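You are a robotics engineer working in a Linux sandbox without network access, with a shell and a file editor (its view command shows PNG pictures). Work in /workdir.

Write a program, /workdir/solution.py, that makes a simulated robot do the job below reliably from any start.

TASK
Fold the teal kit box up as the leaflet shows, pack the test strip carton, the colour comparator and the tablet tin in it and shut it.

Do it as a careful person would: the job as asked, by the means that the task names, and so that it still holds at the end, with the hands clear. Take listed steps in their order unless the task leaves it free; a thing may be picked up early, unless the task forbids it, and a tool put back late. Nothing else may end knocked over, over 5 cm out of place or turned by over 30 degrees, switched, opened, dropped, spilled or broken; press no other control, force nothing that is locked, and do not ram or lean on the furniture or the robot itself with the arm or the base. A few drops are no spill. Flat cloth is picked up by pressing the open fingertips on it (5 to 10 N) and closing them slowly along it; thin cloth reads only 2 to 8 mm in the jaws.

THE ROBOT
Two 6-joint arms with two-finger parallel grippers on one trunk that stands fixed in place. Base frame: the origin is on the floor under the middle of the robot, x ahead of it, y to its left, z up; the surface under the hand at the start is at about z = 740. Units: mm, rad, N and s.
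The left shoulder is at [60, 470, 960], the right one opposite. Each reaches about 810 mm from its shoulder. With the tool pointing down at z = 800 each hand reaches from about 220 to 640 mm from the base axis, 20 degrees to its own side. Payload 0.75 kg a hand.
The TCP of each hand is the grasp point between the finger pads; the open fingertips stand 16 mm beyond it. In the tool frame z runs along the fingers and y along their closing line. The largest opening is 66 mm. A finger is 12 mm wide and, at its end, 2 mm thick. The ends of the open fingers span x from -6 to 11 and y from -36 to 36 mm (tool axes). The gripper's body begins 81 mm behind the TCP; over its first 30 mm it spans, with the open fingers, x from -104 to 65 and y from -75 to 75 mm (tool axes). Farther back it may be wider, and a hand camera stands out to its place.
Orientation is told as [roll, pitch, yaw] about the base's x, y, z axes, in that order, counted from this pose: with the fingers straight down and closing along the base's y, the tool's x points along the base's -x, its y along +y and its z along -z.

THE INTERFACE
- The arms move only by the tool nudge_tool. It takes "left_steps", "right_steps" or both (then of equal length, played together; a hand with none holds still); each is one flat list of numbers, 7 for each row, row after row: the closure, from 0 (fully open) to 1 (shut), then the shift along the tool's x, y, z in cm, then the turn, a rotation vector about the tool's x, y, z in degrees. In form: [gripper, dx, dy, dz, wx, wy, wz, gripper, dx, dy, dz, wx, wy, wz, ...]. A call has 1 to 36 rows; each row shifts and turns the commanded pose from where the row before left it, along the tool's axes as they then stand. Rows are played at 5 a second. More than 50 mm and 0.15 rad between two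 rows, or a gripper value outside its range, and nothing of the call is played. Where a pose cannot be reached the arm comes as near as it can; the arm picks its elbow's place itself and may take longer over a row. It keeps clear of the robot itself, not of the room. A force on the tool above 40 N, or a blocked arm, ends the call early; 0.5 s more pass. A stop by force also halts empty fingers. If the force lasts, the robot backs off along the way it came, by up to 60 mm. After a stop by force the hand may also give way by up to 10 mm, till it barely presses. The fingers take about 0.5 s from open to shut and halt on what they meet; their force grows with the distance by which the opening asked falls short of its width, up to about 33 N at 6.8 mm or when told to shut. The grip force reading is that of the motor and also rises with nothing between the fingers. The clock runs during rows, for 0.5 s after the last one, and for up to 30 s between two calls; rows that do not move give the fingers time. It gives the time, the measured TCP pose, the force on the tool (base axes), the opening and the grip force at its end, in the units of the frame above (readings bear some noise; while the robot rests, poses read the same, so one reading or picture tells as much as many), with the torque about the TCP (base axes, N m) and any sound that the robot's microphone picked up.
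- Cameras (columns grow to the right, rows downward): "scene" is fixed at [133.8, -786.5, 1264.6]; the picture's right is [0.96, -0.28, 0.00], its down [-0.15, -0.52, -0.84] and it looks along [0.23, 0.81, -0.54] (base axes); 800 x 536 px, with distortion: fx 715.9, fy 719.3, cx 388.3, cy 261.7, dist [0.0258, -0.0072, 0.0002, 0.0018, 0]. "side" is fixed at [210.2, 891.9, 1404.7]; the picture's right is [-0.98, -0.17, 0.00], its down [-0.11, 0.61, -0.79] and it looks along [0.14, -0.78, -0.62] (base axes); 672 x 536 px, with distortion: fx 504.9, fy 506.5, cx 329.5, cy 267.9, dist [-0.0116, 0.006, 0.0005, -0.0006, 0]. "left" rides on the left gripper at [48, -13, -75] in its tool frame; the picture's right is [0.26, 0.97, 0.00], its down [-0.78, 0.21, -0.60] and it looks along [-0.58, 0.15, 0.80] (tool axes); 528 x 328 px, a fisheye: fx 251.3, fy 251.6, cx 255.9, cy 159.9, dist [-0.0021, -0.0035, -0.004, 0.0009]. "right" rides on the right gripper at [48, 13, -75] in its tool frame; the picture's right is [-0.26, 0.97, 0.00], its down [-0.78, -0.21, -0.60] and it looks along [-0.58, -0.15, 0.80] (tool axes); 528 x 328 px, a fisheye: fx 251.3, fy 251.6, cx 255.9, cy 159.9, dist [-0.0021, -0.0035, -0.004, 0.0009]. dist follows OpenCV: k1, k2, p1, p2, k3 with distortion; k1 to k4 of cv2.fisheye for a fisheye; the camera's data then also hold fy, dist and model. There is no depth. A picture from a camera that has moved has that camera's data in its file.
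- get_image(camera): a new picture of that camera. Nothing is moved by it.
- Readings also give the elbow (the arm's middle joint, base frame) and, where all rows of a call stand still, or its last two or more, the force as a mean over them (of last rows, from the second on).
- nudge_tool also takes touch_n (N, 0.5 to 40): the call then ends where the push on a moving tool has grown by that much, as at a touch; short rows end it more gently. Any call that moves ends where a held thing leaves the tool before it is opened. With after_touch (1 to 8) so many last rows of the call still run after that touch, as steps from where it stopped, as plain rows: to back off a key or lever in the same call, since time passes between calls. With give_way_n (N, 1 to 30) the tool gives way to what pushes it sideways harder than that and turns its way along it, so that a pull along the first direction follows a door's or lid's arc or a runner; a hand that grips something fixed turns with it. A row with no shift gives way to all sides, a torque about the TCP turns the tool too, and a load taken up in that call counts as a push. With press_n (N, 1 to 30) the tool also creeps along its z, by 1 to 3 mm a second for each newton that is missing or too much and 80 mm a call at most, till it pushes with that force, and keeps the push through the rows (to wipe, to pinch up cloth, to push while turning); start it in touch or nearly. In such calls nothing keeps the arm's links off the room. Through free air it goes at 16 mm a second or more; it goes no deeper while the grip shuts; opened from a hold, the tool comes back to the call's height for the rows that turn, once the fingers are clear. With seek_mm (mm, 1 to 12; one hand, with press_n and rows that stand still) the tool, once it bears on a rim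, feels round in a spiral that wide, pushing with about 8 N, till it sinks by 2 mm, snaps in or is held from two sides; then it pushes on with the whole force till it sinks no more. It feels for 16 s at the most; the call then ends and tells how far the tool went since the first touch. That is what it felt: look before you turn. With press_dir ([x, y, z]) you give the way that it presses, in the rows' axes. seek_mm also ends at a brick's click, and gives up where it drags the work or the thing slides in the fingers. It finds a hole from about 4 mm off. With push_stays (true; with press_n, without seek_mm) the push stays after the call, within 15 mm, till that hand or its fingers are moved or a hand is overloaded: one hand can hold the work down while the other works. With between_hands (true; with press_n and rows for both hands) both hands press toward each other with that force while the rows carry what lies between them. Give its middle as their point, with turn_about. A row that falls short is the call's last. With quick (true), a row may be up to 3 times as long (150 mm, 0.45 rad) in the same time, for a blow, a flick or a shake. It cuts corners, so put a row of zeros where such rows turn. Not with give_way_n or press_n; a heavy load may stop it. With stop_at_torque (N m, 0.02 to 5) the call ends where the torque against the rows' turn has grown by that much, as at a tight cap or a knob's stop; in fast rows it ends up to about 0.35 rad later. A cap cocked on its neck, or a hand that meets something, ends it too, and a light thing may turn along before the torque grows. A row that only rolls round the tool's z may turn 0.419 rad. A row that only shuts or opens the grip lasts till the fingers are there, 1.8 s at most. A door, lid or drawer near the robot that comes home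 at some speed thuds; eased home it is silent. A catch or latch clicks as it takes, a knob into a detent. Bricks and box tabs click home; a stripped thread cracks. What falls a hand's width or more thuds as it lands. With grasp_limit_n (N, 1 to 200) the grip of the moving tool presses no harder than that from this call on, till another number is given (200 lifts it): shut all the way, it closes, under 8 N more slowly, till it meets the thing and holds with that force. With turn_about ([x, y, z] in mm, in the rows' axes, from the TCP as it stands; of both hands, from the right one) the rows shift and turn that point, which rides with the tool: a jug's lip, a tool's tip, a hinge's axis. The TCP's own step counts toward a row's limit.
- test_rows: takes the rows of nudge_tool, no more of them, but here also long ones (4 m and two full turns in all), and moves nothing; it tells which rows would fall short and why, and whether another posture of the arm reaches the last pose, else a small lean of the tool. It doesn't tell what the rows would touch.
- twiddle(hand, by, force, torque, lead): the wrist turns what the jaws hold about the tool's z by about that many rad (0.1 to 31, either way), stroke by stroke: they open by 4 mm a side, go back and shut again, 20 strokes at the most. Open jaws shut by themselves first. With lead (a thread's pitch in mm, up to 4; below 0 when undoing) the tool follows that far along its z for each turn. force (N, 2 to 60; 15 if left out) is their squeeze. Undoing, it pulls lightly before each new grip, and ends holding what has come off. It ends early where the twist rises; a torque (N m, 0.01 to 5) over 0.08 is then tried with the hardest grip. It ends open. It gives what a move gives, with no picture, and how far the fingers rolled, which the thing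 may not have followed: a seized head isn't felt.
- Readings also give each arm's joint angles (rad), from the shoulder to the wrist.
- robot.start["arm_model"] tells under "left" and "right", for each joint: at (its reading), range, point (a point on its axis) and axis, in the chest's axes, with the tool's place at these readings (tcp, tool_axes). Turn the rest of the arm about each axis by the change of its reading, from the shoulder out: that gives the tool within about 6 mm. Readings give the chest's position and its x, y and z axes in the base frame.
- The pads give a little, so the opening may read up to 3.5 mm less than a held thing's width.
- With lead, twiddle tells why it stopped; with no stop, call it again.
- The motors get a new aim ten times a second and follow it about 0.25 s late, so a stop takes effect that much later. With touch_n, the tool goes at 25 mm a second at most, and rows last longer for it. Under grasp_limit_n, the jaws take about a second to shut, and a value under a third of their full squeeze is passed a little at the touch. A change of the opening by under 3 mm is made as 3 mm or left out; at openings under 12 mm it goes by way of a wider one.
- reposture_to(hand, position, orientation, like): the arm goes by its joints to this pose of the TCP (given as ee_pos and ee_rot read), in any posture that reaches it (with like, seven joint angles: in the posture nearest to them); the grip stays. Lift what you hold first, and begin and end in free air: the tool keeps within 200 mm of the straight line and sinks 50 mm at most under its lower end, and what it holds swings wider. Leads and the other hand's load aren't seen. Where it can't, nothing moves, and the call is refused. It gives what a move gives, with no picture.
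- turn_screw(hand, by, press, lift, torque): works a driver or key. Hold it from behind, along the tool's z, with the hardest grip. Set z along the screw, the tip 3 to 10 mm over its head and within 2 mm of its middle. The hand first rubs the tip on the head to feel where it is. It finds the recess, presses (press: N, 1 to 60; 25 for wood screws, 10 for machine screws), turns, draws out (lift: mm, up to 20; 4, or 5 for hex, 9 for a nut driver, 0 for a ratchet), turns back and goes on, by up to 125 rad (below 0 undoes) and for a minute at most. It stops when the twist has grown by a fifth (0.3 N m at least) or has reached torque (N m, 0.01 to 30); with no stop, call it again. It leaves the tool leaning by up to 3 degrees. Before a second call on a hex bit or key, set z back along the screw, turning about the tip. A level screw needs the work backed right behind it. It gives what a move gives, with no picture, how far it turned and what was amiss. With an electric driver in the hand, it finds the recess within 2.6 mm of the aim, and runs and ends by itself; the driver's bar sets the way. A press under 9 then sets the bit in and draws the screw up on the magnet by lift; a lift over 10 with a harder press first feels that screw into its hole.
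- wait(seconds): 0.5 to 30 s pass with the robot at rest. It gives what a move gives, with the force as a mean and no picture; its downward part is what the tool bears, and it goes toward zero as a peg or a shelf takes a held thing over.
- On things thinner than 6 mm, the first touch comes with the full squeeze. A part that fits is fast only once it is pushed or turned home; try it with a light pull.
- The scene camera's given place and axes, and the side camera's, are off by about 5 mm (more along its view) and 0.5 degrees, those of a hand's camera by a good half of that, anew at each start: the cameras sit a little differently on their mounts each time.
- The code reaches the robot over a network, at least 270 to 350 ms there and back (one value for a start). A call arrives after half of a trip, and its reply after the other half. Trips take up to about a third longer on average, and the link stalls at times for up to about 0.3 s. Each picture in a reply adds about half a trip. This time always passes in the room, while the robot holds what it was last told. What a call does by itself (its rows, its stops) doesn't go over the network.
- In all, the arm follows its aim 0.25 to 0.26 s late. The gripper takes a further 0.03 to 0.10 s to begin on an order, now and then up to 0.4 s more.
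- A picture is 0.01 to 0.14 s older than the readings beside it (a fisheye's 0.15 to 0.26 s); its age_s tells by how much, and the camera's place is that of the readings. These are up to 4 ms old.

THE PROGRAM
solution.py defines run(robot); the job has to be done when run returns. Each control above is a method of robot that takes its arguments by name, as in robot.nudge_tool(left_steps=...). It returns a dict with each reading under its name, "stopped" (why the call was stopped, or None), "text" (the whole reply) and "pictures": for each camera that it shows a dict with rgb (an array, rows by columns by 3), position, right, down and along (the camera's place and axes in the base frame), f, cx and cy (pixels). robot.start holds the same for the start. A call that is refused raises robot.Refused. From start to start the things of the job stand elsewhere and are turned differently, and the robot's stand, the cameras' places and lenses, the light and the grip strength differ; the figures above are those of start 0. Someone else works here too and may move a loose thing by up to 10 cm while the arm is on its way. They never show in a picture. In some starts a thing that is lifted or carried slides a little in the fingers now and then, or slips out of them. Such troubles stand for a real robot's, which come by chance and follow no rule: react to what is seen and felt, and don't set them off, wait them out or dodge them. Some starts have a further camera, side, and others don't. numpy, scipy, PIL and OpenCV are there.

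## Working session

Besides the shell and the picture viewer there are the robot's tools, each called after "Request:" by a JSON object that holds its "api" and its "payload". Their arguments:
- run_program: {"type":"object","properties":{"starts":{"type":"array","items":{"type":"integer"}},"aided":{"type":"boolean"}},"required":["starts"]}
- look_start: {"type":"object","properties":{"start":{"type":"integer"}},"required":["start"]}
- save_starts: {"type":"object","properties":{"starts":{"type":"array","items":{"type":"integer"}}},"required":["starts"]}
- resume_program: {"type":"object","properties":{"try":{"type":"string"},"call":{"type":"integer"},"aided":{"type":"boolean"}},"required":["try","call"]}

Start 0 reads:
time_s: 0.0
left_ee_pos: [380.5, 171.0, 966.5]
left_ee_rot: [0.014, 0.016, -0.004]
left_contact_force: [-0.5, -0.1, 0.1]
left_moment: [0.04, 0.0, -0.01]
left_grip_width: 66.0
left_grasp_force: 0.0
left_joint angles: [0.75, 0.312, 0.0, 1.464, 0.002, 1.388, 0.747]
left_elbow: [169.0, 368.0, 1227.0]
right_ee_pos: [321.2, -147.4, 1047.0]
right_ee_rot: [-0.018, 0.012, 0.003]
right_contact_force: [0.0, 0.0, -0.4]
right_moment: [0.04, -0.01, 0.04]
right_grip_width: 66.0
right_grasp_force: 0.0
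right_joint angles: [0.89, 0.206, 0.0, 1.347, 0.0, 1.609, 0.885]
right_elbow: [134.9, -377.2, 1242.0]
chest position: [0.1, -0.0, 960.1]
chest axes: [[1.0, 0.0, 0.0], [0.0, 1.0, 0.0], [0.0, 0.0, 1.0]]
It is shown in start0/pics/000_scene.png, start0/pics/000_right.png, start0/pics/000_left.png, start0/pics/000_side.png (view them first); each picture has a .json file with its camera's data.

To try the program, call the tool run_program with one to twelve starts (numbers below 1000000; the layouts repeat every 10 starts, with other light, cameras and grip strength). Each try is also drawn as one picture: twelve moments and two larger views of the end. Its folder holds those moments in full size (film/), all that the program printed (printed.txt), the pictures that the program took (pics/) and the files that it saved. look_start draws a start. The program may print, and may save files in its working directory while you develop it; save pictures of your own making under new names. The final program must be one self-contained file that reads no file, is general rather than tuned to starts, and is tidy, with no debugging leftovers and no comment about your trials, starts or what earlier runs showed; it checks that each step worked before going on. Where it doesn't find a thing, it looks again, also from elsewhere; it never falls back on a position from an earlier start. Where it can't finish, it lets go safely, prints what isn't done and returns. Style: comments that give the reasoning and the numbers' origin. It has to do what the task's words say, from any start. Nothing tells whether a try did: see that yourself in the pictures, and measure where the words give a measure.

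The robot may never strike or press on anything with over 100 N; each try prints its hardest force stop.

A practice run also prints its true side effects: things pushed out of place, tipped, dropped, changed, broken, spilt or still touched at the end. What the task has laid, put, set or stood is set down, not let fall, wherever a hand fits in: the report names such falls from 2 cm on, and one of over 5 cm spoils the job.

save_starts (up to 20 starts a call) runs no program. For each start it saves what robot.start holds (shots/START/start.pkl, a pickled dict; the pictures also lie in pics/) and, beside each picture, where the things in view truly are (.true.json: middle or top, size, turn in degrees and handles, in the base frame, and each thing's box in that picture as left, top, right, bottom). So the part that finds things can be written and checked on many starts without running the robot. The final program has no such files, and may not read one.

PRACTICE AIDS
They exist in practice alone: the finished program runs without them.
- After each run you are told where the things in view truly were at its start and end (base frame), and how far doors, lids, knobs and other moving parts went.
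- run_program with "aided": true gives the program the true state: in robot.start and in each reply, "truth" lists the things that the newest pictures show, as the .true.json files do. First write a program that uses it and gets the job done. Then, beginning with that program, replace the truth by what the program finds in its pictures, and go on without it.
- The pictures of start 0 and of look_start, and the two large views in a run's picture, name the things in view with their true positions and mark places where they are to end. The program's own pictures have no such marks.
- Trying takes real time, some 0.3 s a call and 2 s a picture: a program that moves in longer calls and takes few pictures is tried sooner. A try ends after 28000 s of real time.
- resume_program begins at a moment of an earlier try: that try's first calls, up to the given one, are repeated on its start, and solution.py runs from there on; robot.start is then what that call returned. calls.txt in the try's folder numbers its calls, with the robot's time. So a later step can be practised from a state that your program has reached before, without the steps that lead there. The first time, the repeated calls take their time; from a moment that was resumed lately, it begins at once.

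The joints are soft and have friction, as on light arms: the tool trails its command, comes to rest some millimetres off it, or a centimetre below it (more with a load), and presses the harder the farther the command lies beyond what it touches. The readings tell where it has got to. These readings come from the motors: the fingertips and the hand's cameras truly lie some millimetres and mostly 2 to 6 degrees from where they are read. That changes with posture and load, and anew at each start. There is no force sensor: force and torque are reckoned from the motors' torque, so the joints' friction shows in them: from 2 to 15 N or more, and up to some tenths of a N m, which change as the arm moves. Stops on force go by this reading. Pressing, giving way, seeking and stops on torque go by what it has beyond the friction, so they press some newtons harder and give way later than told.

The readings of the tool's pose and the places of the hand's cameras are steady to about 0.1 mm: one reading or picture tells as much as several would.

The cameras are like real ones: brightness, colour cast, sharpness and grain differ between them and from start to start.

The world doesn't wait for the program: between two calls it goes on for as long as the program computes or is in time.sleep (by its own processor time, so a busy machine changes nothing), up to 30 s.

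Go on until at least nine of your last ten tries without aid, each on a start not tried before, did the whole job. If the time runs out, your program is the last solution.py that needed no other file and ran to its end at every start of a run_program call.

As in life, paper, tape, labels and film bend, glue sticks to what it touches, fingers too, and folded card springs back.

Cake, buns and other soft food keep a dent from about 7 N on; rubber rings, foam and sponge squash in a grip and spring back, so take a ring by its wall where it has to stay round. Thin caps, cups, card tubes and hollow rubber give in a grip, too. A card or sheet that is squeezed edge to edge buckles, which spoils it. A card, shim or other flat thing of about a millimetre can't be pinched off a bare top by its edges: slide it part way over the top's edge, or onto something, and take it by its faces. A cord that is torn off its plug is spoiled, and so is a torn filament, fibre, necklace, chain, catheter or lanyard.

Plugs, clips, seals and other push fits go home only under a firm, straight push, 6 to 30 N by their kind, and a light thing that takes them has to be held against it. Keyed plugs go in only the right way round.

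```bash
cd /workdir; ls -laR . | head -50; cat start0/pics/*.json; nproc; free -g; python3 -c "import cv2, scipy, numpy; print(cv2.__version__, scipy.__version__, numpy.__version__)"; pip list 2>/dev/null
```

```text
.:
total 16
drwxr-xr-x  4 agent agent 4096 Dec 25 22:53 .
drwxr-xr-x 22 root  root  4096 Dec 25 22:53 ..
drwxr-xr-x  2 agent agent 4096 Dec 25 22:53 pics
drwxr-xr-x  3 agent agent 4096 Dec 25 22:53 start0

./pics:
total 8
drwxr-xr-x 2 agent agent 4096 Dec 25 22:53 .
drwxr-xr-x 4 agent agent 4096 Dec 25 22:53 ..

./start0:
total 12
drwxr-xr-x 3 agent agent 4096 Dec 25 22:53 .
drwxr-xr-x 4 agent agent 4096 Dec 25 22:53 ..
drwxr-xr-x 2 agent agent 4096 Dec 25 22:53 pics

./start0/pics:
total 1516
drwxr-xr-x 2 agent agent   4096 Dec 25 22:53 .
drwxr-xr-x 3 agent agent   4096 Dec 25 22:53 ..
-rw-r--r-- 1 agent agent    272 Jan  1  1970 000_left.json
-rw-r--r-- 1 agent agent 254255 Jan  1  1970 000_left.png
-rw-r--r-- 1 agent agent    274 Jan  1  1970 000_right.json
-rw-r--r-- 1 agent agent 252390 Jan  1  1970 000_right.png
-rw-r--r-- 1 agent agent    274 Jan  1  1970 000_scene.json
-rw-r--r-- 1 agent agent 537988 Jan  1  1970 000_scene.png
-rw-r--r-- 1 agent agent    274 Jan  1  1970 000_side.json
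-rw-r--r-- 1 agent agent 472930 Jan  1  1970 000_side.png
{"position": [334.1, 156.8, 1041.5], "right": [-0.2538, 0.9671, 0.017], "down": [0.7851, 0.1957, 0.5876], "along": [0.5649, 0.1625, -0.8089], "f": 251.3, "cx": 255.9, "cy": 159.9, "fy": 251.6, "dist": [-0.0021, -0.0035, -0.004, 0.0009], "model": "fisheye", "age_s": 0.204}{"position": [273.3, -133.4, 1122.0], "right": [0.2509, 0.9678, -0.0195], "down": [0.7844, -0.1915, 0.59], "along": [0.5674, -0.1632, -0.8072], "f": 251.3, "cx": 255.9, "cy": 159.9, "fy": 251.6, "dist": [-0.0021, -0.0035, -0.004, 0.0009], "model": "fisheye", "age_s": 0.259}{"position": [133.8, -786.5, 1264.6], "right": [0.9606, -0.2778, 0.0], "down": [-0.1501, -0.519, -0.8415], "along": [0.2338, 0.8084, -0.5403], "f": 715.9, "cx": 388.3, "cy": 261.7, "fy": 719.3, "dist": [0.0258, -0.0072, 0.0002, 0.0018, 0], "model": "radial", "age_s": 0.046}{"position": [210.2, 891.9, 1404.7], "right": [-0.9847, -0.174, 0.0], "down": [-0.1071, 0.6064, -0.7879], "along": [0.1371, -0.7759, -0.6158], "f": 504.9, "cx": 329.5, "cy": 267.9, "fy": 506.5, "dist": [-0.0116, 0.006, 0.0005, -0.0006, 0], "model": "radial", "age_s": 0.042}2
               total        used        free      shared  buff/cache   available
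Mem:               3           0           3           0           0           3
Swap:              0           0           0
4.12.0 1.16.1 2.3.5
```

View /workdir/start0/pics/000_scene.png

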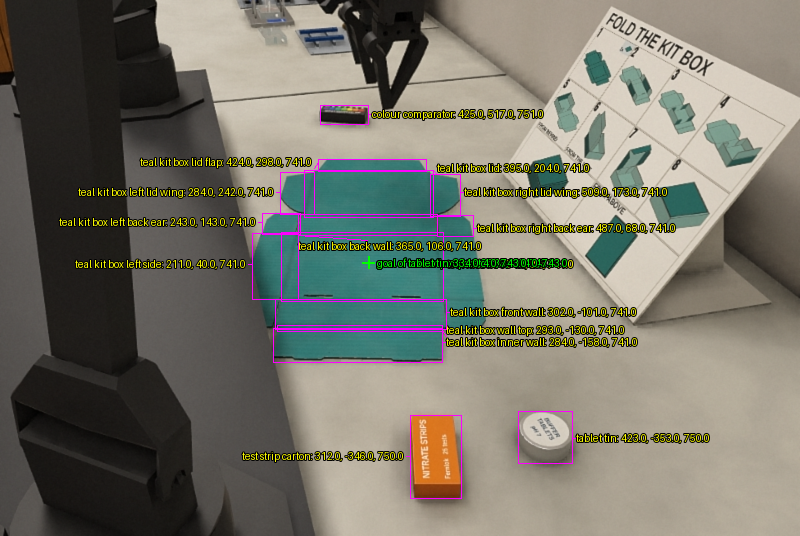

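View /workdir/start0/pics/000_side.png

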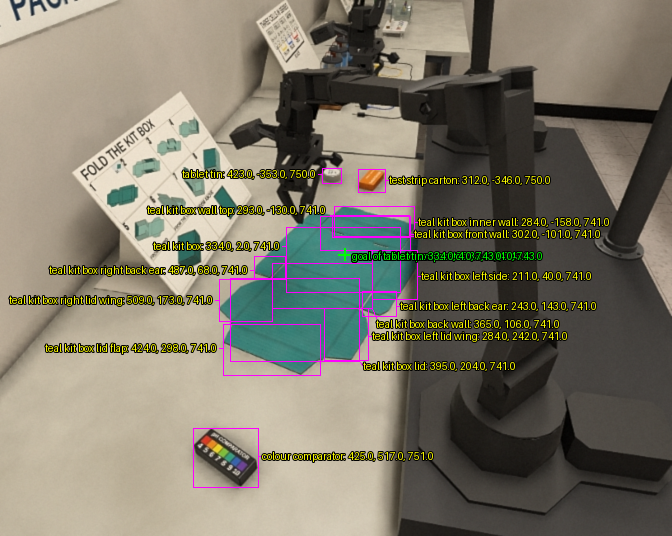

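View /workdir/start0/pics/000_left.png

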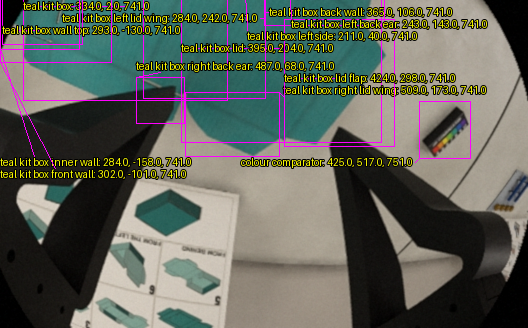

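View /workdir/start0/pics/000_right.png

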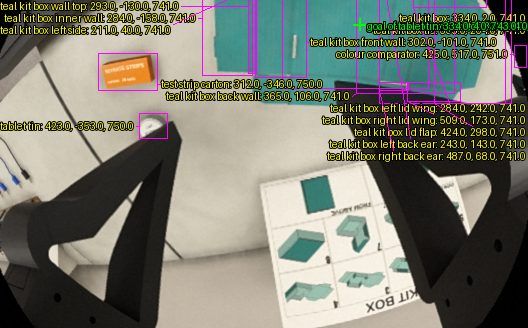

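Request:
{"api": "save_starts", "payload": {"starts": [0,1,2,3,4,5,6,7,8,9,10,11,12,13,14,15,16,17,18,19]}}

```text
shots/0: start.pkl, pics/000_scene.true.json, pics/000_right.true.json, pics/000_left.true.json, pics/000_side.true.json
shots/1: start.pkl, pics/000_scene.true.json, pics/000_right.true.json, pics/000_left.true.json, pics/000_side.true.json
shots/2: start.pkl, pics/000_scene.true.json, pics/000_right.true.json, pics/000_left.true.json, pics/000_side.true.json
shots/3: start.pkl, pics/000_scene.true.json, pics/000_right.true.json, pics/000_left.true.json, pics/000_side.true.json
shots/4: start.pkl, pics/000_scene.true.json, pics/000_right.true.json, pics/000_left.true.json, pics/000_side.true.json
shots/5: start.pkl, pics/000_scene.true.json, pics/000_right.true.json, pics/000_left.true.json, pics/000_side.true.json
shots/6: start.pkl, pics/000_scene.true.json, pics/000_right.true.json, pics/000_left.true.json, pics/000_side.true.json
shots/7: start.pkl, pics/000_scene.true.json, pics/000_right.true.json, pics/000_left.true.json, pics/000_side.true.json
shots/8: start.pkl, pics/000_scene.true.json, pics/000_right.true.json, pics/000_left.true.json, pics/000_side.true.json
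shots/9: start.pkl, pics/000_scene.true.json, pics/000_right.true.json, pics/000_left.true.json, pics/000_side.true.json
shots/10: start.pkl, pics/000_scene.true.json, pics/000_right.true.json, pics/000_left.true.json, pics/000_side.true.json
shots/11: start.pkl, pics/000_scene.true.json, pics/000_right.true.json, pics/000_left.true.json, pics/000_side.true.json
shots/12: start.pkl, pics/000_scene.true.json, pics/000_right.true.json, pics/000_left.true.json, pics/000_side.true.json
shots/13: start.pkl, pics/000_scene.true.json, pics/000_right.true.json, pics/000_left.true.json, pics/000_side.true.json
shots/14: start.pkl, pics/000_scene.true.json, pics/000_right.true.json, pics/000_left.true.json, pics/000_side.true.json
shots/15: start.pkl, pics/000_scene.true.json, pics/000_right.true.json, pics/000_left.true.json, pics/000_side.true.json
shots/16: start.pkl, pics/000_scene.true.json, pics/000_right.true.json, pics/000_left.true.json, pics/000_side.true.json
shots/17: start.pkl, pics/000_scene.true.json, pics/000_right.true.json, pics/000_left.true.json, pics/000_side.true.json
shots/18: start.pkl, pics/000_scene.true.json, pics/000_right.true.json, pics/000_left.true.json, pics/000_side.true.json
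shots/19: start.pkl, pics/000_scene.true.json, pics/000_right.true.json, pics/000_left.true.json, pics/000_side.true.json
```

```bash
cd /workdir; ls -R shots/0; cat shots/0/pics/000_scene.true.json; python3 -c "
import pickle,pprint
d=pickle.load(open('shots/0/start.pkl','rb'))
for k,v in d.items():
    if k=='pictures':
        for c,p in v.items(): print(c,{a:(b if a!='rgb' else b.shape) for a,b in p.items()})
    else: print(k,v)
"
```

```text
shots/0:
pics
start.pkl

shots/0/pics:
000_left.json
000_left.png
000_left.true.json
000_right.json
000_right.png
000_right.true.json
000_scene.json
000_scene.png
000_scene.true.json
000_side.json
000_side.png
000_side.true.json
{"time_s": 0.0, "things": [{"name": "teal kit box", "centre": [334.0, 2.0, 741.0], "size": [203.0, 163.0, 3.0], "yaw": -17.0, "tilt": 0, "foot_top_z": [740.0, 743.0], "box": [281, 232, 443, 301]}, {"name": "test strip carton", "centre": [312.0, -346.0, 750.0], "size": [85.0, 42.0, 20.0], "yaw": 74.0, "tilt": 0, "foot_top_z": [740.0, 760.0], "box": [410, 415, 461, 498]}, {"name": "teal kit box inside", "top": [334.0, 4.0, 743.0], "size": [176.0, 126.0], "yaw": -17.0}, {"name": "colour comparator", "centre": [425.0, 517.0, 751.0], "size": [90.0, 36.0, 22.0], "yaw": 155.0, "tilt": 0, "foot_top_z": [740.0, 762.0], "box": [320, 105, 368, 124]}, {"name": "tablet tin", "centre": [423.0, -353.0, 750.0], "size": [51.0, 51.0, 20.0], "yaw": -89.0, "tilt": 0, "foot_top_z": [740.0, 760.0], "box": [518, 411, 572, 463]}, {"name": "teal kit box lid", "centre": [395.0, 204.0, 741.0], "moves": "turns", "axis": [0.96, -0.29, 0.0], "pivot": [373.0, 131.0, 741.0], "now": 0.0, "shut_open": [90.0, 0.0], "box": [304, 170, 433, 217]}, {"name": "teal kit box back wall", "centre": [365.0, 106.0, 741.0], "moves": "turns", "axis":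 [0.96, -0.29, 0.0], "pivot": [357.0, 80.0, 741.0], "now": -0.0, "shut_open": [90.0, 0.0], "box": [298, 214, 437, 235]}, {"name": "teal kit box left lid wing", "centre": [284.0, 242.0, 741.0], "handles": [[272.0, 259.0, 741.0]], "moves": "turns", "axis": [0.29, 0.96, 0.0], "pivot": [303.0, 233.0, 741.0], "now": 0.0, "shut_open": [90.0, 0.0], "box": [280, 172, 314, 214]}, {"name": "teal kit box right lid wing", "centre": [509.0, 173.0, 741.0], "handles": [[528.0, 180.0, 741.0]], "moves": "turns", "axis": [-0.29, -0.96, 0.0], "pivot": [488.0, 176.0, 741.0], "now": 0.0, "shut_open": [90.0, 0.0], "box": [430, 174, 460, 216]}, {"name": "teal kit box lid flap", "centre": [424.0, 298.0, 741.0], "handles": [[429.0, 313.0, 741.0]], "moves": "turns", "axis": [0.96, -0.29, 0.0], "pivot": [418.0, 277.0, 741.0], "now": 0.0, "shut_open": [90.0, 0.0], "box": [318, 159, 426, 171]}, {"name": "teal kit box left back ear", "centre": [243.0, 143.0, 741.0], "handles": [[259.0, 161.0, 741.0]], "moves": "turns", "axis": [0.96, -0.29, 0.0], "pivot": [233.0, 115.0, 741.0], "now": 0.0, "shut_open": [90.0, 0.0], "box": [262, 213, 300, 234]}, {"name": "teal kit box right back ear", "centre": [487.0, 68.0, 741.0], "handles": [[490.0, 91.0, 741.0]], "moves": "turns", "axis": [0.96, -0.29, 0.0], "pivot": [480.0, 39.0, 741.0], "now": 0.0, "shut_open": [90.0, 0.0], "box": [437, 215, 473, 236]}, {"name": "teal kit box wall top", "centre": [293.0, -130.0, 741.0], "moves": "turns", "axis": [-0.96, 0.29, 0.0], "pivot": [294.0, -126.0, 741.0], "now": -0.0, "shut_open": [90.0, 0.0], "box": [277, 325, 442, 331]}, {"name": "teal kit box inner wall", "centre": [284.0, -158.0, 741.0], "handles": [[279.0, -175.0, 741.0]], "moves": "turns", "axis": [-0.96, 0.29, 0.0], "pivot": [292.0, -133.0, 741.0], "now": -0.0, "shut_open":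 [90.0, 0.0], "box": [273, 328, 442, 362]}, {"name": "teal kit box front wall", "centre": [302.0, -101.0, 741.0], "moves": "turns", "axis": [-0.96, 0.29, 0.0], "pivot": [310.0, -76.0, 741.0], "now": -0.0, "shut_open": [90.0, 0.0], "box": [275, 299, 446, 329]}, {"name": "teal kit box left side", "centre": [211.0, 40.0, 741.0], "moves": "turns", "axis": [0.29, 0.96, 0.0], "pivot": [236.0, 32.0, 741.0], "now": 0.0, "shut_open": [90.0, 0.0], "box": [252, 233, 298, 299]}]}stopped None
text time_s: 0.0
left_ee_pos: [380.5, 171.0, 966.5]
left_ee_rot: [0.014, 0.016, -0.004]
left_contact_force: [-0.5, -0.1, 0.1]
left_moment: [0.04, 0.0, -0.01]
left_grip_width: 66.0
left_grasp_force: 0.0
left_joint angles: [0.75, 0.312, 0.0, 1.464, 0.002, 1.388, 0.747]
left_elbow: [169.0, 368.0, 1227.0]
right_ee_pos: [321.2, -147.4, 1047.0]
right_ee_rot: [-0.018, 0.012, 0.003]
right_contact_force: [0.0, 0.0, -0.4]
right_moment: [0.04, -0.01, 0.04]
right_grip_width: 66.0
right_grasp_force: 0.0
right_joint angles: [0.89, 0.206, 0.0, 1.347, 0.0, 1.609, 0.885]
right_elbow: [134.9, -377.2, 1242.0]
chest position: [0.1, -0.0, 960.1]
chest axes: [[1.0, 0.0, 0.0], [0.0, 1.0, 0.0], [0.0, 0.0, 1.0]]
time_s 0.0
left_ee_pos [380.5, 171.0, 966.5]
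left_ee_rot [0.014, 0.016, -0.004]
left_contact_force [-0.5, -0.1, 0.1]
left_moment [0.04, 0.0, -0.01]
left_grip_width 66.0
left_grasp_force 0.0
left_joint angles [0.75, 0.312, 0.0, 1.464, 0.002, 1.388, 0.747]
left_elbow [169.0, 368.0, 1227.0]
right_ee_pos [321.2, -147.4, 1047.0]
right_ee_rot [-0.018, 0.012, 0.003]
right_contact_force [0.0, 0.0, -0.4]
right_moment [0.04, -0.01, 0.04]
right_grip_width 66.0
right_grasp_force 0.0
right_joint angles [0.89, 0.206, 0.0, 1.347, 0.0, 1.609, 0.885]
right_elbow [134.9, -377.2, 1242.0]
chest position [0.1, -0.0, 960.1]
chest axes [[1.0, 0.0, 0.0], [0.0, 1.0, 0.0], [0.0, 0.0, 1.0]]
scene {'position': array([ 133.8, -786.5, 1264.6]), 'right': array([ 0.9606, -0.2778,  0.    ]), 'down': array([-0.1501, -0.519 , -0.8415]), 'along': array([ 0.2338,  0.8084, -0.5403]), 'f': 715.9, 'cx': 388.3, 'cy': 261.7, 'fy': 719.3, 'dist': array([ 0.0258, -0.0072,  0.0002,  0.0018,  0.    ]), 'model': 'radial', 'age_s': 0.046, 'rgb': (536, 800, 3)}
right {'position': array([ 273.3, -133.4, 1122. ]), 'right': array([ 0.2509,  0.9678, -0.0195]), 'down': array([ 0.7844, -0.1915,  0.59  ]), 'along': array([ 0.5674, -0.1632, -0.8072]), 'f': 251.3, 'cx': 255.9, 'cy': 159.9, 'fy': 251.6, 'dist': array([-0.0021, -0.0035, -0.004 ,  0.0009]), 'model': 'fisheye', 'age_s': 0.259, 'rgb': (328, 528, 3)}
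left {'position': array([ 334.1,  156.8, 1041.5]), 'right': array([-0.2538,  0.9671,  0.017 ]), 'down': array([0.7851, 0.1957, 0.5876]), 'along': array([ 0.5649,  0.1625, -0.8089]), 'f': 251.3, 'cx': 255.9, 'cy': 159.9, 'fy': 251.6, 'dist': array([-0.0021, -0.0035, -0.004 ,  0.0009]), 'model': 'fisheye', 'age_s': 0.204, 'rgb': (328, 528, 3)}
side {'position': array([ 210.2,  891.9, 1404.7]), 'right': array([-0.9847, -0.174 ,  0.    ]), 'down': array([-0.1071,  0.6064, -0.7879]), 'along': array([ 0.1371, -0.7759, -0.6158]), 'f': 504.9, 'cx': 329.5, 'cy': 267.9, 'fy': 506.5, 'dist': array([-0.0116,  0.006 ,  0.0005, -0.0006,  0.    ]), 'model': 'radial', 'age_s': 0.042, 'rgb': (536, 672, 3)}
arm_model {'left': {'at': [0.75084, 0.31241, 0.0, 1.46381, 0.00087, 1.38684, 0.7463], 'range': [[-3.05433, 3.05433], [-1.81514, 1.22173], [0.0, 0.0], [0.03491, 3.10669], [-3.05433, 3.05433], [-1.8326, 2.19911], [-3.05433, 3.05433]], 'point': [[60.0, 470.0, -48.0], [60.0, 470.0, 0.0], [60.0, 470.0, 0.0], [168.9, 368.4, 267.2], [312.0, 234.9, 226.4], [383.6, 168.1, 206.0], [381.9, 169.5, 101.3]], 'axis': [[0.0, 0.0, -1.0], [0.6822, 0.7312, 0.0], [0.0, 0.0, 0.0], [0.6822, 0.7312, 0.0], [-0.7158, 0.6679, 0.2039], [0.6821, 0.7313, -0.0009], [0.0163, -0.014, 0.9998]], 'slides': [False, False, False, False, False, False, False], 'tcp': [380.4, 170.9, 6.3], 'tool_axes': [[-0.9999, 0.0033, 0.0156], [0.0036, 0.9999, 0.0139], [-0.0155, 0.014, -0.9998]]}, 'right': {'at': [0.88994, 0.20543, 0.0, 1.34809, 0.00017, 1.60972, 0.88541], 'range': [[-3.05433, 3.05433], [-1.81514, 1.22173], [0.0, 0.0], [0.03491, 3.10669], [-3.05433, 3.05433], [-1.8326, 2.19911], [-3.05433, 3.05433]], 'point': [[60.0, -470.0, -48.0], [60.0, -470.0, 0.0], [60.0, -470.0, 0.0], [135.2, -377.1, 281.5], [261.1, -221.8, 285.0], [324.0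, -144.1, 286.8], [322.6, -145.8, 182.0]], 'axis': [[0.0, 0.0, 1.0], [-0.7771, 0.6294, 0.0], [0.0, 0.0, 0.0], [-0.7771, 0.6294, 0.0], [0.6293, 0.777, 0.0173], [-0.7771, 0.6294, 0.0002], [-0.0137, -0.0166, -0.9998]], 'slides': [False, False, False, False, False, False, False], 'tcp': [321.3, -147.4, 87.1], 'tool_axes': [[-0.9999, -0.0037, 0.013], [-0.0039, 0.9999, -0.0166], [-0.0129, -0.0166, -0.9998]]}}
```

```bash
cd /workdir; mkdir -p v; python3 -c "
import pickle,cv2,numpy as np
ims=[]
for s in range(10):
    d=pickle.load(open(f'shots/{s}/start.pkl','rb'))
    im=d['pictures']['scene']['rgb'][:,:,::-1]
    print(s,list(d['pictures']),im.shape,d['pictures']['scene']['position'],d['chest position'] if 'chest position' in d else None)
    im=cv2.resize(im,(640,429)); cv2.putText(im,str(s),(10,30),0,1,(0,0,255),2); ims.append(im)
ims+= [ims[0]*0]*2
cv2.imwrite('v/all.png',np.vstack([np.hstack(ims[i*3:i*3+3]) for i in range(4)]))
"
```

```text
0 ['scene', 'right', 'left', 'side'] (536, 800, 3) [ 133.8 -786.5 1264.6] [0.1, -0.0, 960.1]
1 ['scene', 'right', 'left', 'side'] (536, 800, 3) [ 123.6  749.3 1154.8] [0.1, 0.0, 959.9]
2 ['scene', 'right', 'left', 'side'] (536, 800, 3) [ 352.9  902.5 1194.1] [0.0, -0.1, 960.0]
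3 ['scene', 'right', 'left', 'side'] (536, 800, 3) [  119.  -1155.5  1163.9] [0.0, -0.0, 960.2]
4 ['scene', 'right', 'left', 'side'] (536, 800, 3) [ 165.   900.2 1144.8] [-0.1, -0.0, 960.0]
5 ['scene', 'right', 'left', 'side'] (536, 800, 3) [ 156.6  858.5 1153.4] [-0.0, 0.1, 960.1]
6 ['scene', 'right', 'left', 'side'] (536, 800, 3) [  60.4 -670.  1166.8] [0.0, 0.1, 960.1]
7 ['scene', 'right', 'left', 'side'] (536, 800, 3) [ 138.5  819.7 1125.9] [0.2, 0.1, 959.8]
8 ['scene', 'right', 'left', 'side'] (536, 800, 3) [   47.2 -1267.8  1323.9] [-0.0, 0.1, 960.0]
9 ['scene', 'right', 'left', 'side'] (536, 800, 3) [  93.5 1212.  1309.3] [-0.1, -0.3, 960.1]
```

View /workdir/v/all.png

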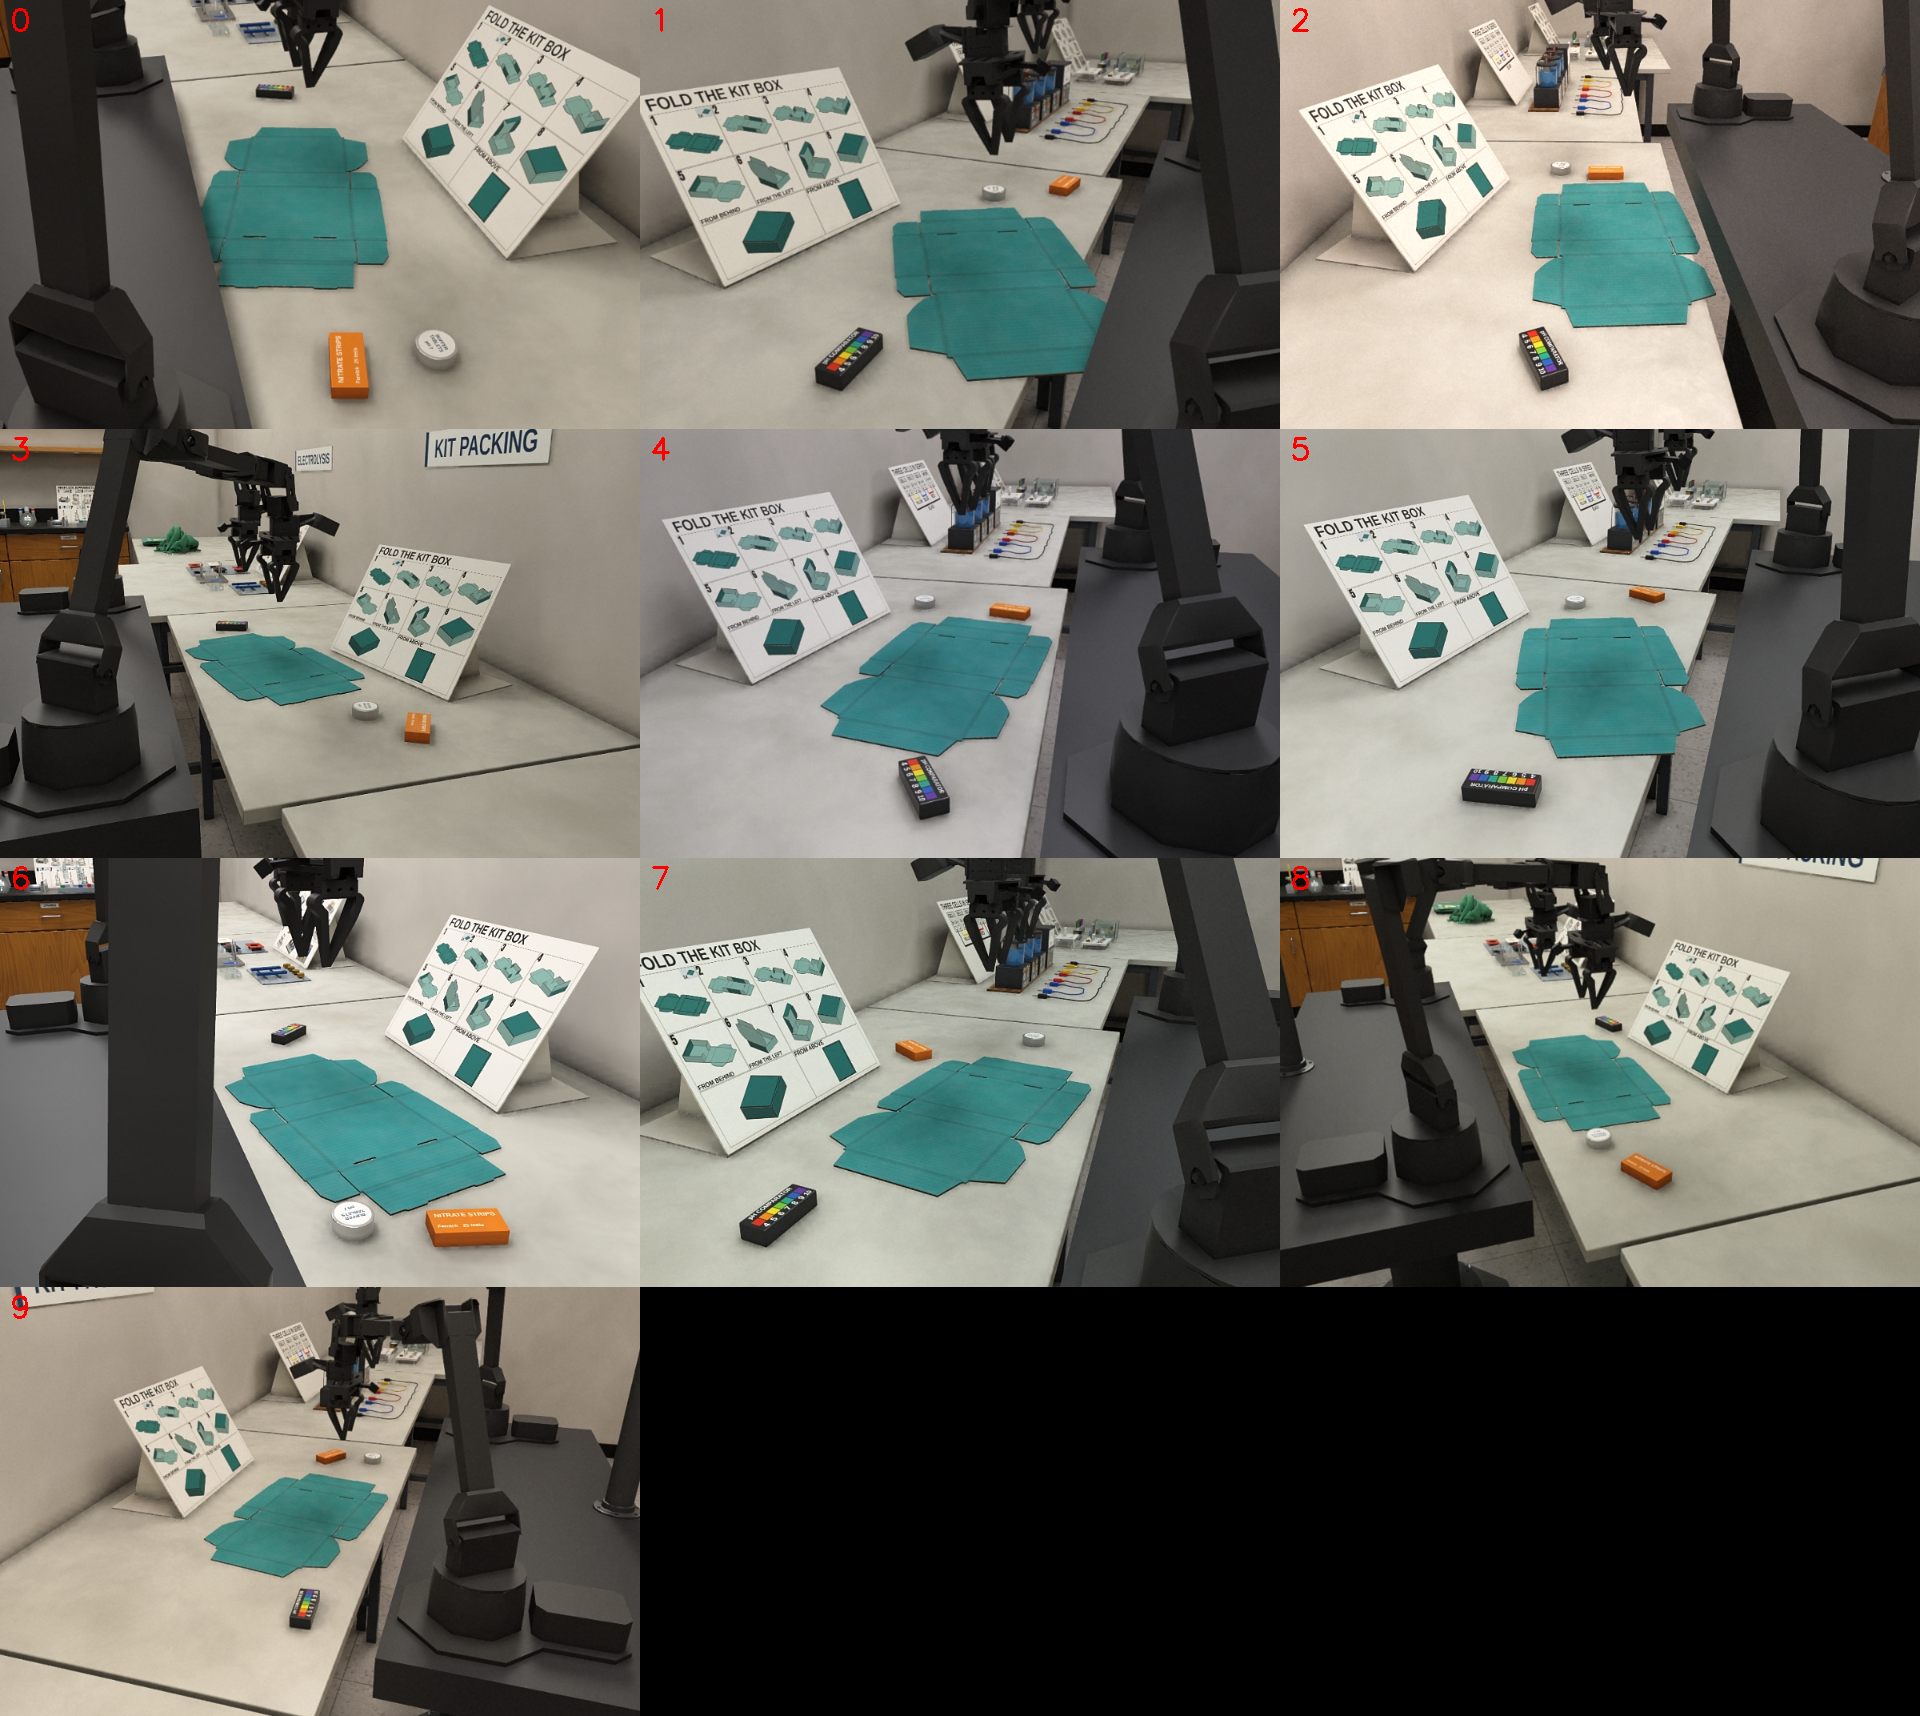

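```bash
cd /workdir; python3 -c "
import json,glob,pickle
for s in range(20):
    T={}
    for f in glob.glob(f'shots/{s}/pics/*.true.json'):
        for t in json.load(open(f))['things']: T[t['name']]=t
    d=pickle.load(open(f'shots/{s}/start.pkl','rb'))
    print(s,list(d['pictures']), d['left_ee_pos'],d['right_ee_pos'], d['arm_model']['left']['point'][1],d['chest position'])
    for n in T:
        if 'size' in T[n] : print('   ',n,T[n].get('centre'),T[n]['size'],T[n]['yaw'])
"
```

```text
0 ['scene', 'right', 'left', 'side'] [380.5, 171.0, 966.5] [321.2, -147.4, 1047.0] [60.0, 470.0, 0.0] [0.1, -0.0, 960.1]
    teal kit box [334.0, 2.0, 741.0] [203.0, 163.0, 3.0] -17.0
    test strip carton [312.0, -346.0, 750.0] [85.0, 42.0, 20.0] 74.0
    teal kit box inside None [176.0, 126.0] -17.0
    colour comparator [425.0, 517.0, 751.0] [90.0, 36.0, 22.0] 155.0
    tablet tin [423.0, -353.0, 750.0] [51.0, 51.0, 20.0] -89.0
1 ['scene', 'right', 'left', 'side'] [342.7, 83.7, 980.2] [414.7, -343.5, 1059.1] [60.0, 470.0, 0.0] [0.1, 0.0, 959.9]
    teal kit box [410.0, -64.0, 741.0] [203.0, 163.0, 3.0] 30.0
    test strip carton [358.0, -438.0, 750.0] [85.0, 42.0, 20.0] 83.0
    teal kit box inside None [176.0, 126.0] 30.0
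    colour comparator [447.0, 292.0, 751.0] [90.0, 36.0, 22.0] -91.0
    tablet tin [485.0, -324.0, 750.0] [51.0, 51.0, 20.0] 111.0
2 ['scene', 'right', 'left', 'side'] [330.5, 127.6, 1043.2] [361.2, -210.0, 1020.2] [60.0, 470.0, 0.0] [0.0, -0.1, 960.0]
    teal kit box [346.0, -6.0, 741.0] [203.0, 163.0, 3.0] 5.0
    test strip carton [358.0, -247.0, 750.0] [85.0, 42.0, 20.0] -178.0
    teal kit box inside None [176.0, 126.0] 5.0
    colour comparator [433.0, 404.0, 751.0] [90.0, 36.0, 22.0] 116.0
    tablet tin [469.0, -274.0, 750.0] [51.0, 51.0, 20.0] 74.0
3 ['scene', 'right', 'left', 'side'] [397.1, 198.4, 978.2] [392.3, -139.6, 972.2] [60.0, 470.0, 0.0] [0.0, -0.0, 960.2]
    teal kit box [451.0, 79.0, 741.0] [203.0, 163.0, 3.0] 11.0
    test strip carton [594.0, -320.0, 750.0] [85.0, 42.0, 20.0] -121.0
    teal kit box inside None [176.0, 126.0] 11.0
    colour comparator [417.0, 489.0, 751.0] [90.0, 36.0, 22.0] -21.0
    tablet tin [535.0, -223.0, 750.0] [51.0, 51.0, 20.0] -105.0
4 ['scene', 'right', 'left', 'side'] [341.8, 87.7, 1041.9] [368.5, -195.3, 1030.4] [60.0, 470.0, 0.0] [-0.1, -0.0, 960.0]
    teal kit box [376.0, -28.0, 741.0] [203.0, 163.0, 3.0] -6.0
    test strip carton [318.0, -272.0, 750.0] [85.0, 42.0, 20.0] -11.0
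    teal kit box inside None [176.0, 126.0] -6.0
    colour comparator [326.0, 389.0, 751.0] [90.0, 36.0, 22.0] 124.0
    tablet tin [527.0, -296.0, 750.0] [51.0, 51.0, 20.0] 23.0
5 ['scene', 'right', 'left', 'side'] [320.4, 149.8, 1025.3] [321.1, -148.5, 1055.5] [60.0, 470.0, 0.0] [-0.0, 0.1, 960.1]
    teal kit box [428.0, 2.0, 741.0] [203.0, 163.0, 3.0] 22.0
    test strip carton [418.0, -370.0, 750.0] [85.0, 42.0, 20.0] 155.0
    teal kit box inside None [176.0, 126.0] 22.0
    colour comparator [411.0, 429.0, 751.0] [90.0, 36.0, 22.0] 11.0
    tablet tin [570.0, -250.0, 750.0] [51.0, 51.0, 20.0] 2.0
6 ['scene', 'right', 'left', 'side'] [351.8, 226.0, 1040.9] [273.6, -92.8, 1057.8] [60.0, 470.0, 0.0] [0.0, 0.1, 960.1]
    teal kit box [410.0, 38.0, 741.0] [203.0, 163.0, 3.0] 9.0
    test strip carton [412.0, -226.0, 750.0] [85.0, 42.0, 20.0] -16.0
    teal kit box inside None [176.0, 126.0] 9.0
    colour comparator [421.0, 496.0, 751.0] [90.0, 36.0, 22.0] -142.0
    tablet tin [292.0, -171.0, 750.0] [51.0, 51.0, 20.0] -179.0
7 ['scene', 'right', 'left', 'side'] [349.7, 50.3, 1008.3] [377.8, -264.3, 1010.1] [60.0, 470.0, 0.0] [0.2, 0.1, 959.8]
    teal kit box [390.0, -102.0, 741.0] [203.0, 163.0, 3.0] -8.0
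    test strip carton [604.0, -270.0, 750.0] [85.0, 42.0, 20.0] 143.0
    teal kit box inside None [176.0, 126.0] -8.0
    colour comparator [507.0, 349.0, 751.0] [90.0, 36.0, 22.0] -95.0
    tablet tin [379.0, -441.0, 750.0] [51.0, 51.0, 20.0] -24.0
8 ['scene', 'right', 'left', 'side'] [349.5, 48.0, 1003.8] [352.3, -330.1, 1038.4] [60.0, 470.0, 0.0] [-0.0, 0.1, 960.0]
    teal kit box [429.0, -91.0, 741.0] [203.0, 163.0, 3.0] -1.0
    test strip carton [409.0, -470.0, 750.0] [85.0, 42.0, 20.0] -64.0
    teal kit box inside None [176.0, 126.0] -1.0
    colour comparator [606.0, 281.0, 751.0] [90.0, 36.0, 22.0] 107.0
    tablet tin [365.0, -339.0, 750.0] [51.0, 51.0, 20.0] 180.0
9 ['scene', 'right', 'left', 'side'] [341.5, 89.2, 979.9] [348.7, -230.8, 1062.3] [60.0, 470.0, 0.0] [-0.1, -0.3, 960.1]
    teal kit box [438.0, -37.0, 741.0] [203.0, 163.0, 3.0] -7.0
    test strip carton [481.0, -373.0, 750.0] [85.0, 42.0, 20.0] 58.0
    teal kit box inside None [176.0, 126.0] -7.0
    colour comparator [329.0, 403.0, 751.0] [90.0, 36.0, 22.0] -85.0
    tablet tin [360.0, -394.0, 750.0] [51.0, 51.0, 20.0] -110.0
10 ['scene', 'right', 'left', 'side'] [278.5, 77.8, 1059.7] [320.1, -149.9, 1020.6] [60.0, 470.0, 0.0] [-0.1, -0.2, 960.2]
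    teal kit box [334.0, 2.0, 741.0] [203.0, 163.0, 3.0] -17.0
    test strip carton [312.0, -346.0, 750.0] [85.0, 42.0, 20.0] 74.0
    teal kit box inside None [176.0, 126.0] -17.0
    colour comparator [425.0, 517.0, 751.0] [90.0, 36.0, 22.0] 155.0
    tablet tin [423.0, -353.0, 750.0] [51.0, 51.0, 20.0] -89.0
11 ['scene', 'right', 'left', 'side'] [349.1, 48.9, 1000.6] [413.2, -366.8, 991.3] [60.0, 470.0, 0.0] [0.2, -0.0, 959.9]
    teal kit box [410.0, -64.0, 741.0] [203.0, 163.0, 3.0] 30.0
    test strip carton [358.0, -438.0, 750.0] [85.0, 42.0, 20.0] 83.0
    teal kit box inside None [176.0, 126.0] 30.0
    colour comparator [447.0, 292.0, 751.0] [90.0, 36.0, 22.0] -91.0
    tablet tin [485.0, -324.0, 750.0] [51.0, 51.0, 20.0] 111.0
12 ['scene', 'right', 'left', 'side'] [334.9, 113.2, 1008.6] [319.8, -150.8, 1037.2] [60.0, 470.0, 0.0] [0.1, 0.1, 959.9]
    teal kit box [346.0, -6.0, 741.0] [203.0, 163.0, 3.0] 5.0
    test strip carton [358.0, -247.0, 750.0] [85.0, 42.0, 20.0] -178.0
    teal kit box inside None [176.0, 126.0] 5.0
    colour comparator [433.0, 404.0, 751.0] [90.0, 36.0, 22.0] 116.0
    tablet tin [469.0, -274.0, 750.0] [51.0, 51.0, 20.0] 74.0
13 ['scene', 'right', 'left', 'side'] [327.2, 134.2, 1002.6] [337.9, -99.0, 974.4] [60.0, 470.0, 0.0] [-0.1, 0.0, 960.1]
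    teal kit box [451.0, 79.0, 741.0] [203.0, 163.0, 3.0] 11.0
    test strip carton [594.0, -320.0, 750.0] [85.0, 42.0, 20.0] -121.0
    teal kit box inside None [176.0, 126.0] 11.0
    colour comparator [417.0, 489.0, 751.0] [90.0, 36.0, 22.0] -21.0
    tablet tin [535.0, -222.0, 750.0] [51.0, 51.0, 20.0] -105.0
14 ['scene', 'right', 'left', 'side'] [345.6, 69.5, 1022.3] [438.4, -255.4, 974.1] [60.0, 470.0, 0.0] [0.1, -0.1, 960.0]
    teal kit box [376.0, -28.0, 741.0] [203.0, 163.0, 3.0] -6.0
    test strip carton [318.0, -272.0, 750.0] [85.0, 42.0, 20.0] -11.0
    teal kit box inside None [176.0, 126.0] -6.0
    colour comparator [326.0, 389.0, 751.0] [90.0, 36.0, 22.0] 124.0
    tablet tin [527.0, -296.0, 750.0] [51.0, 51.0, 20.0] 23.0
15 ['scene', 'right', 'left', 'side'] [330.8, 124.5, 1033.7] [304.8, -179.9, 1062.5] [60.0, 470.0, 0.0] [0.1, -0.0, 959.9]
    teal kit box [428.0, 2.0, 741.0] [203.0, 163.0, 3.0] 22.0
    test strip carton [418.0, -370.0, 750.0] [85.0, 42.0, 20.0] 155.0
    teal kit box inside None [176.0, 126.0] 22.0
    colour comparator [411.0, 429.0, 751.0] [90.0, 36.0, 22.0] 11.0
    tablet tin [570.0, -250.0, 750.0] [51.0, 51.0, 20.0] 2.0
16 ['scene', 'right', 'left', 'side'] [358.9, 214.0, 1010.3] [271.8, -98.0, 1068.9] [60.0, 470.0, 0.0] [0.0, -0.1, 960.0]
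    teal kit box [410.0, 38.0, 741.0] [203.0, 163.0, 3.0] 9.0
    test strip carton [412.0, -226.0, 750.0] [85.0, 42.0, 20.0] -16.0
    teal kit box inside None [176.0, 126.0] 9.0
    colour comparator [421.0, 496.0, 751.0] [90.0, 36.0, 22.0] -142.0
    tablet tin [292.0, -171.0, 750.0] [51.0, 51.0, 20.0] -179.0
17 ['scene', 'right', 'left', 'side'] [283.9, 57.3, 1065.6] [345.5, -235.6, 1068.0] [60.0, 470.0, 0.0] [0.0, -0.0, 960.0]
    teal kit box [390.0, -102.0, 741.0] [203.0, 163.0, 3.0] -8.0
    test strip carton [604.0, -269.0, 750.0] [85.0, 42.0, 20.0] 143.0
    teal kit box inside None [176.0, 126.0] -8.0
    colour comparator [507.0, 349.0, 751.0] [90.0, 36.0, 22.0] -95.0
    tablet tin [379.0, -441.0, 750.0] [51.0, 51.0, 20.0] -24.0
18 ['scene', 'right', 'left', 'side'] [352.4, 12.9, 987.8] [347.4, -287.8, 984.8] [60.0, 470.0, 0.0] [0.2, 0.0, 960.0]
    teal kit box [429.0, -91.0, 741.0] [203.0, 163.0, 3.0] -1.0
    test strip carton [409.0, -470.0, 750.0] [85.0, 42.0, 20.0] -64.0
    teal kit box inside None [176.0, 126.0] -1.0
    colour comparator [606.0, 281.0, 751.0] [90.0, 36.0, 22.0] 107.0
    tablet tin [365.0, -339.0, 750.0] [51.0, 51.0, 20.0] 180.0
19 ['scene', 'right', 'left', 'side'] [349.7, 42.4, 967.9] [393.6, -224.3, 996.9] [60.0, 470.0, 0.0] [-0.1, 0.0, 960.0]
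    teal kit box [438.0, -37.0, 741.0] [203.0, 163.0, 3.0] -8.0
    test strip carton [481.0, -373.0, 750.0] [85.0, 42.0, 20.0] 58.0
    teal kit box inside None [176.0, 126.0] -8.0
    colour comparator [329.0, 403.0, 751.0] [90.0, 36.0, 22.0] -85.0
    tablet tin [360.0, -394.0, 750.0] [51.0, 51.0, 20.0] -110.0
```

```bash
cd /workdir; cat > util.py <<'E'
import pickle,cv2,numpy as np,json,glob
def load(s): return pickle.load(open(f'/workdir/shots/{s}/start.pkl','rb'))
def truth(s):
    T={}
    for f in glob.glob(f'/workdir/shots/{s}/pics/*.true.json'):
        for t in json.load(open(f))['things']: T[t['name']]=t
    return T
def proj(c,P):
    P=np.asarray(P,float); d=P-np.asarray(c['position'])
    x=d@np.asarray(c['right']);y=d@np.asarray(c['down']);z=d@np.asarray(c['along'])
    k=c['dist']
    if c['model']=='fisheye':
        r=np.hypot(x,y)+1e-9; th=np.arctan2(r,z); t2=th*th
        td=th*(1+t2*(k[0]+t2*(k[1]+t2*(k[2]+t2*k[3]))))
        u,v=x/r*td,y/r*td
    else:
        a,b=x/z,y/z;r2=a*a+b*b;g=1+r2*(k[0]+r2*(k[1]+r2*k[4]))
        u=a*g+2*k[2]*a*b+k[3]*(r2+2*a*a); v=b*g+k[2]*(r2+2*b*b)+2*k[3]*a*b
    return np.stack([c['f']*u+c['cx'],c['fy']*v+c['cy']],-1)
def rect(c,ctr,yaw,z,xr,yr,s=2):
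    xs=np.arange(xr[0],xr[1],1/s); ys=np.arange(yr[1],yr[0],-1/s)
    X,Y=np.meshgrid(xs,ys); a=np.radians(yaw)
    P=np.stack([ctr[0]+X*np.cos(a)-Y*np.sin(a),ctr[1]+X*np.sin(a)+Y*np.cos(a),X*0+z],-1)
    uv=proj(c,P).astype(np.float32)
    return cv2.remap(np.ascontiguousarray(c['rgb'][:,:,::-1]),uv[...,0],uv[...,1],cv2.INTER_CUBIC)
E
python3 -c "
from util import *
d=load(7); im=d['pictures']['scene']['rgb'][:,:,::-1]
cv2.imwrite('v/a.png',cv2.resize(im[70:390,0:340],None,fx=4,fy=4,interpolation=cv2.INTER_CUBIC))
d=load(0); im=d['pictures']['scene']['rgb'][:,:,::-1]
cv2.imwrite('v/b.png',cv2.resize(im[0:330,490:800],None,fx=4,fy=4,interpolation=cv2.INTER_CUBIC))
o=[]
for s in (6,2):
  d=load(s);T=truth(s);b=T['teal kit box']
  o.append(rect(d['pictures']['scene'],b['centre'],b['yaw'],743,(-200,200),(-230,360),2))
cv2.imwrite('v/c.png',np.hstack(o))
import collections
acc=collections.defaultdict(list)
for s in range(10):
  T=truth(s);b=T['teal kit box'];a=np.radians(b['yaw']);R=np.array([[np.cos(a),np.sin(a)],[-np.sin(a),np.cos(a)]])
  for n,t in T.items():
    if 'pivot' in t:
      acc[n].append(np.r_[R@(np.array(t['centre'][:2])-b['centre'][:2]),R@(np.array(t['pivot'][:2])-b['centre'][:2]),R@np.array(t['axis'][:2]), R@(np.array(t['handles'][0][:2])-b['centre'][:2]) if 'handles' in t else [0,0]])
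for n,v in acc.items(): print(n,len(v),np.round(np.mean(v,0),1))
"
```

```text
teal kit box lid 10 [ -0.  211.3  -0.  134.5   1.    0.    0.    0. ]
teal kit box back wall 10 [ 1.000e-01  1.084e+02 -2.000e-01  8.180e+01  1.000e+00  0.000e+00
  0.000e+00  0.000e+00]
teal kit box left lid wing 10 [-117.4  214.7  -97.   211.5   -0.     1.  -134.1  227.2]
teal kit box right lid wing 6 [117.  214.9  96.5 211.7   0.   -1.  133.5 227.3]
teal kit box lid flap 7 [3.000e-01 3.098e+02 4.000e-01 2.877e+02 1.000e+00 0.000e+00 4.000e-01
 3.248e+02]
teal kit box left back ear 10 [-128.   107.7 -128.8   78.3    1.     0.  -117.4  130.4]
teal kit box right back ear 9 [128.1 107.8 128.9  78.4   1.    0.  123.6 130.5]
teal kit box wall top 9 [-1.000e-01 -1.382e+02 -1.000e-01 -1.344e+02 -1.000e+00  0.000e+00
  0.000e+00  0.000e+00]
teal kit box inner wall 8 [ 0.000e+00 -1.673e+02 -2.000e-01 -1.413e+02 -1.000e+00 -0.000e+00
 -1.000e-01 -1.855e+02]
teal kit box front wall 9 [-1.000e-01 -1.081e+02  1.000e-01 -8.150e+01 -1.000e+00  0.000e+00
  0.000e+00  0.000e+00]
teal kit box left side 9 [-128.3   -0.  -101.5   -0.    -0.     1.     0.     0. ]
teal kit box right side 1 [127.8   1.3 101.3   1.5   0.   -1.    0.    0. ]
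teal kit box left front ear 9 [-127.8 -107.4 -128.8  -78.1   -1.    -0.  -117.3 -130.2]
teal kit box right front ear 3 [ 128.  -107.7  128.5  -78.1   -1.     0.   123.2 -130.1]
```

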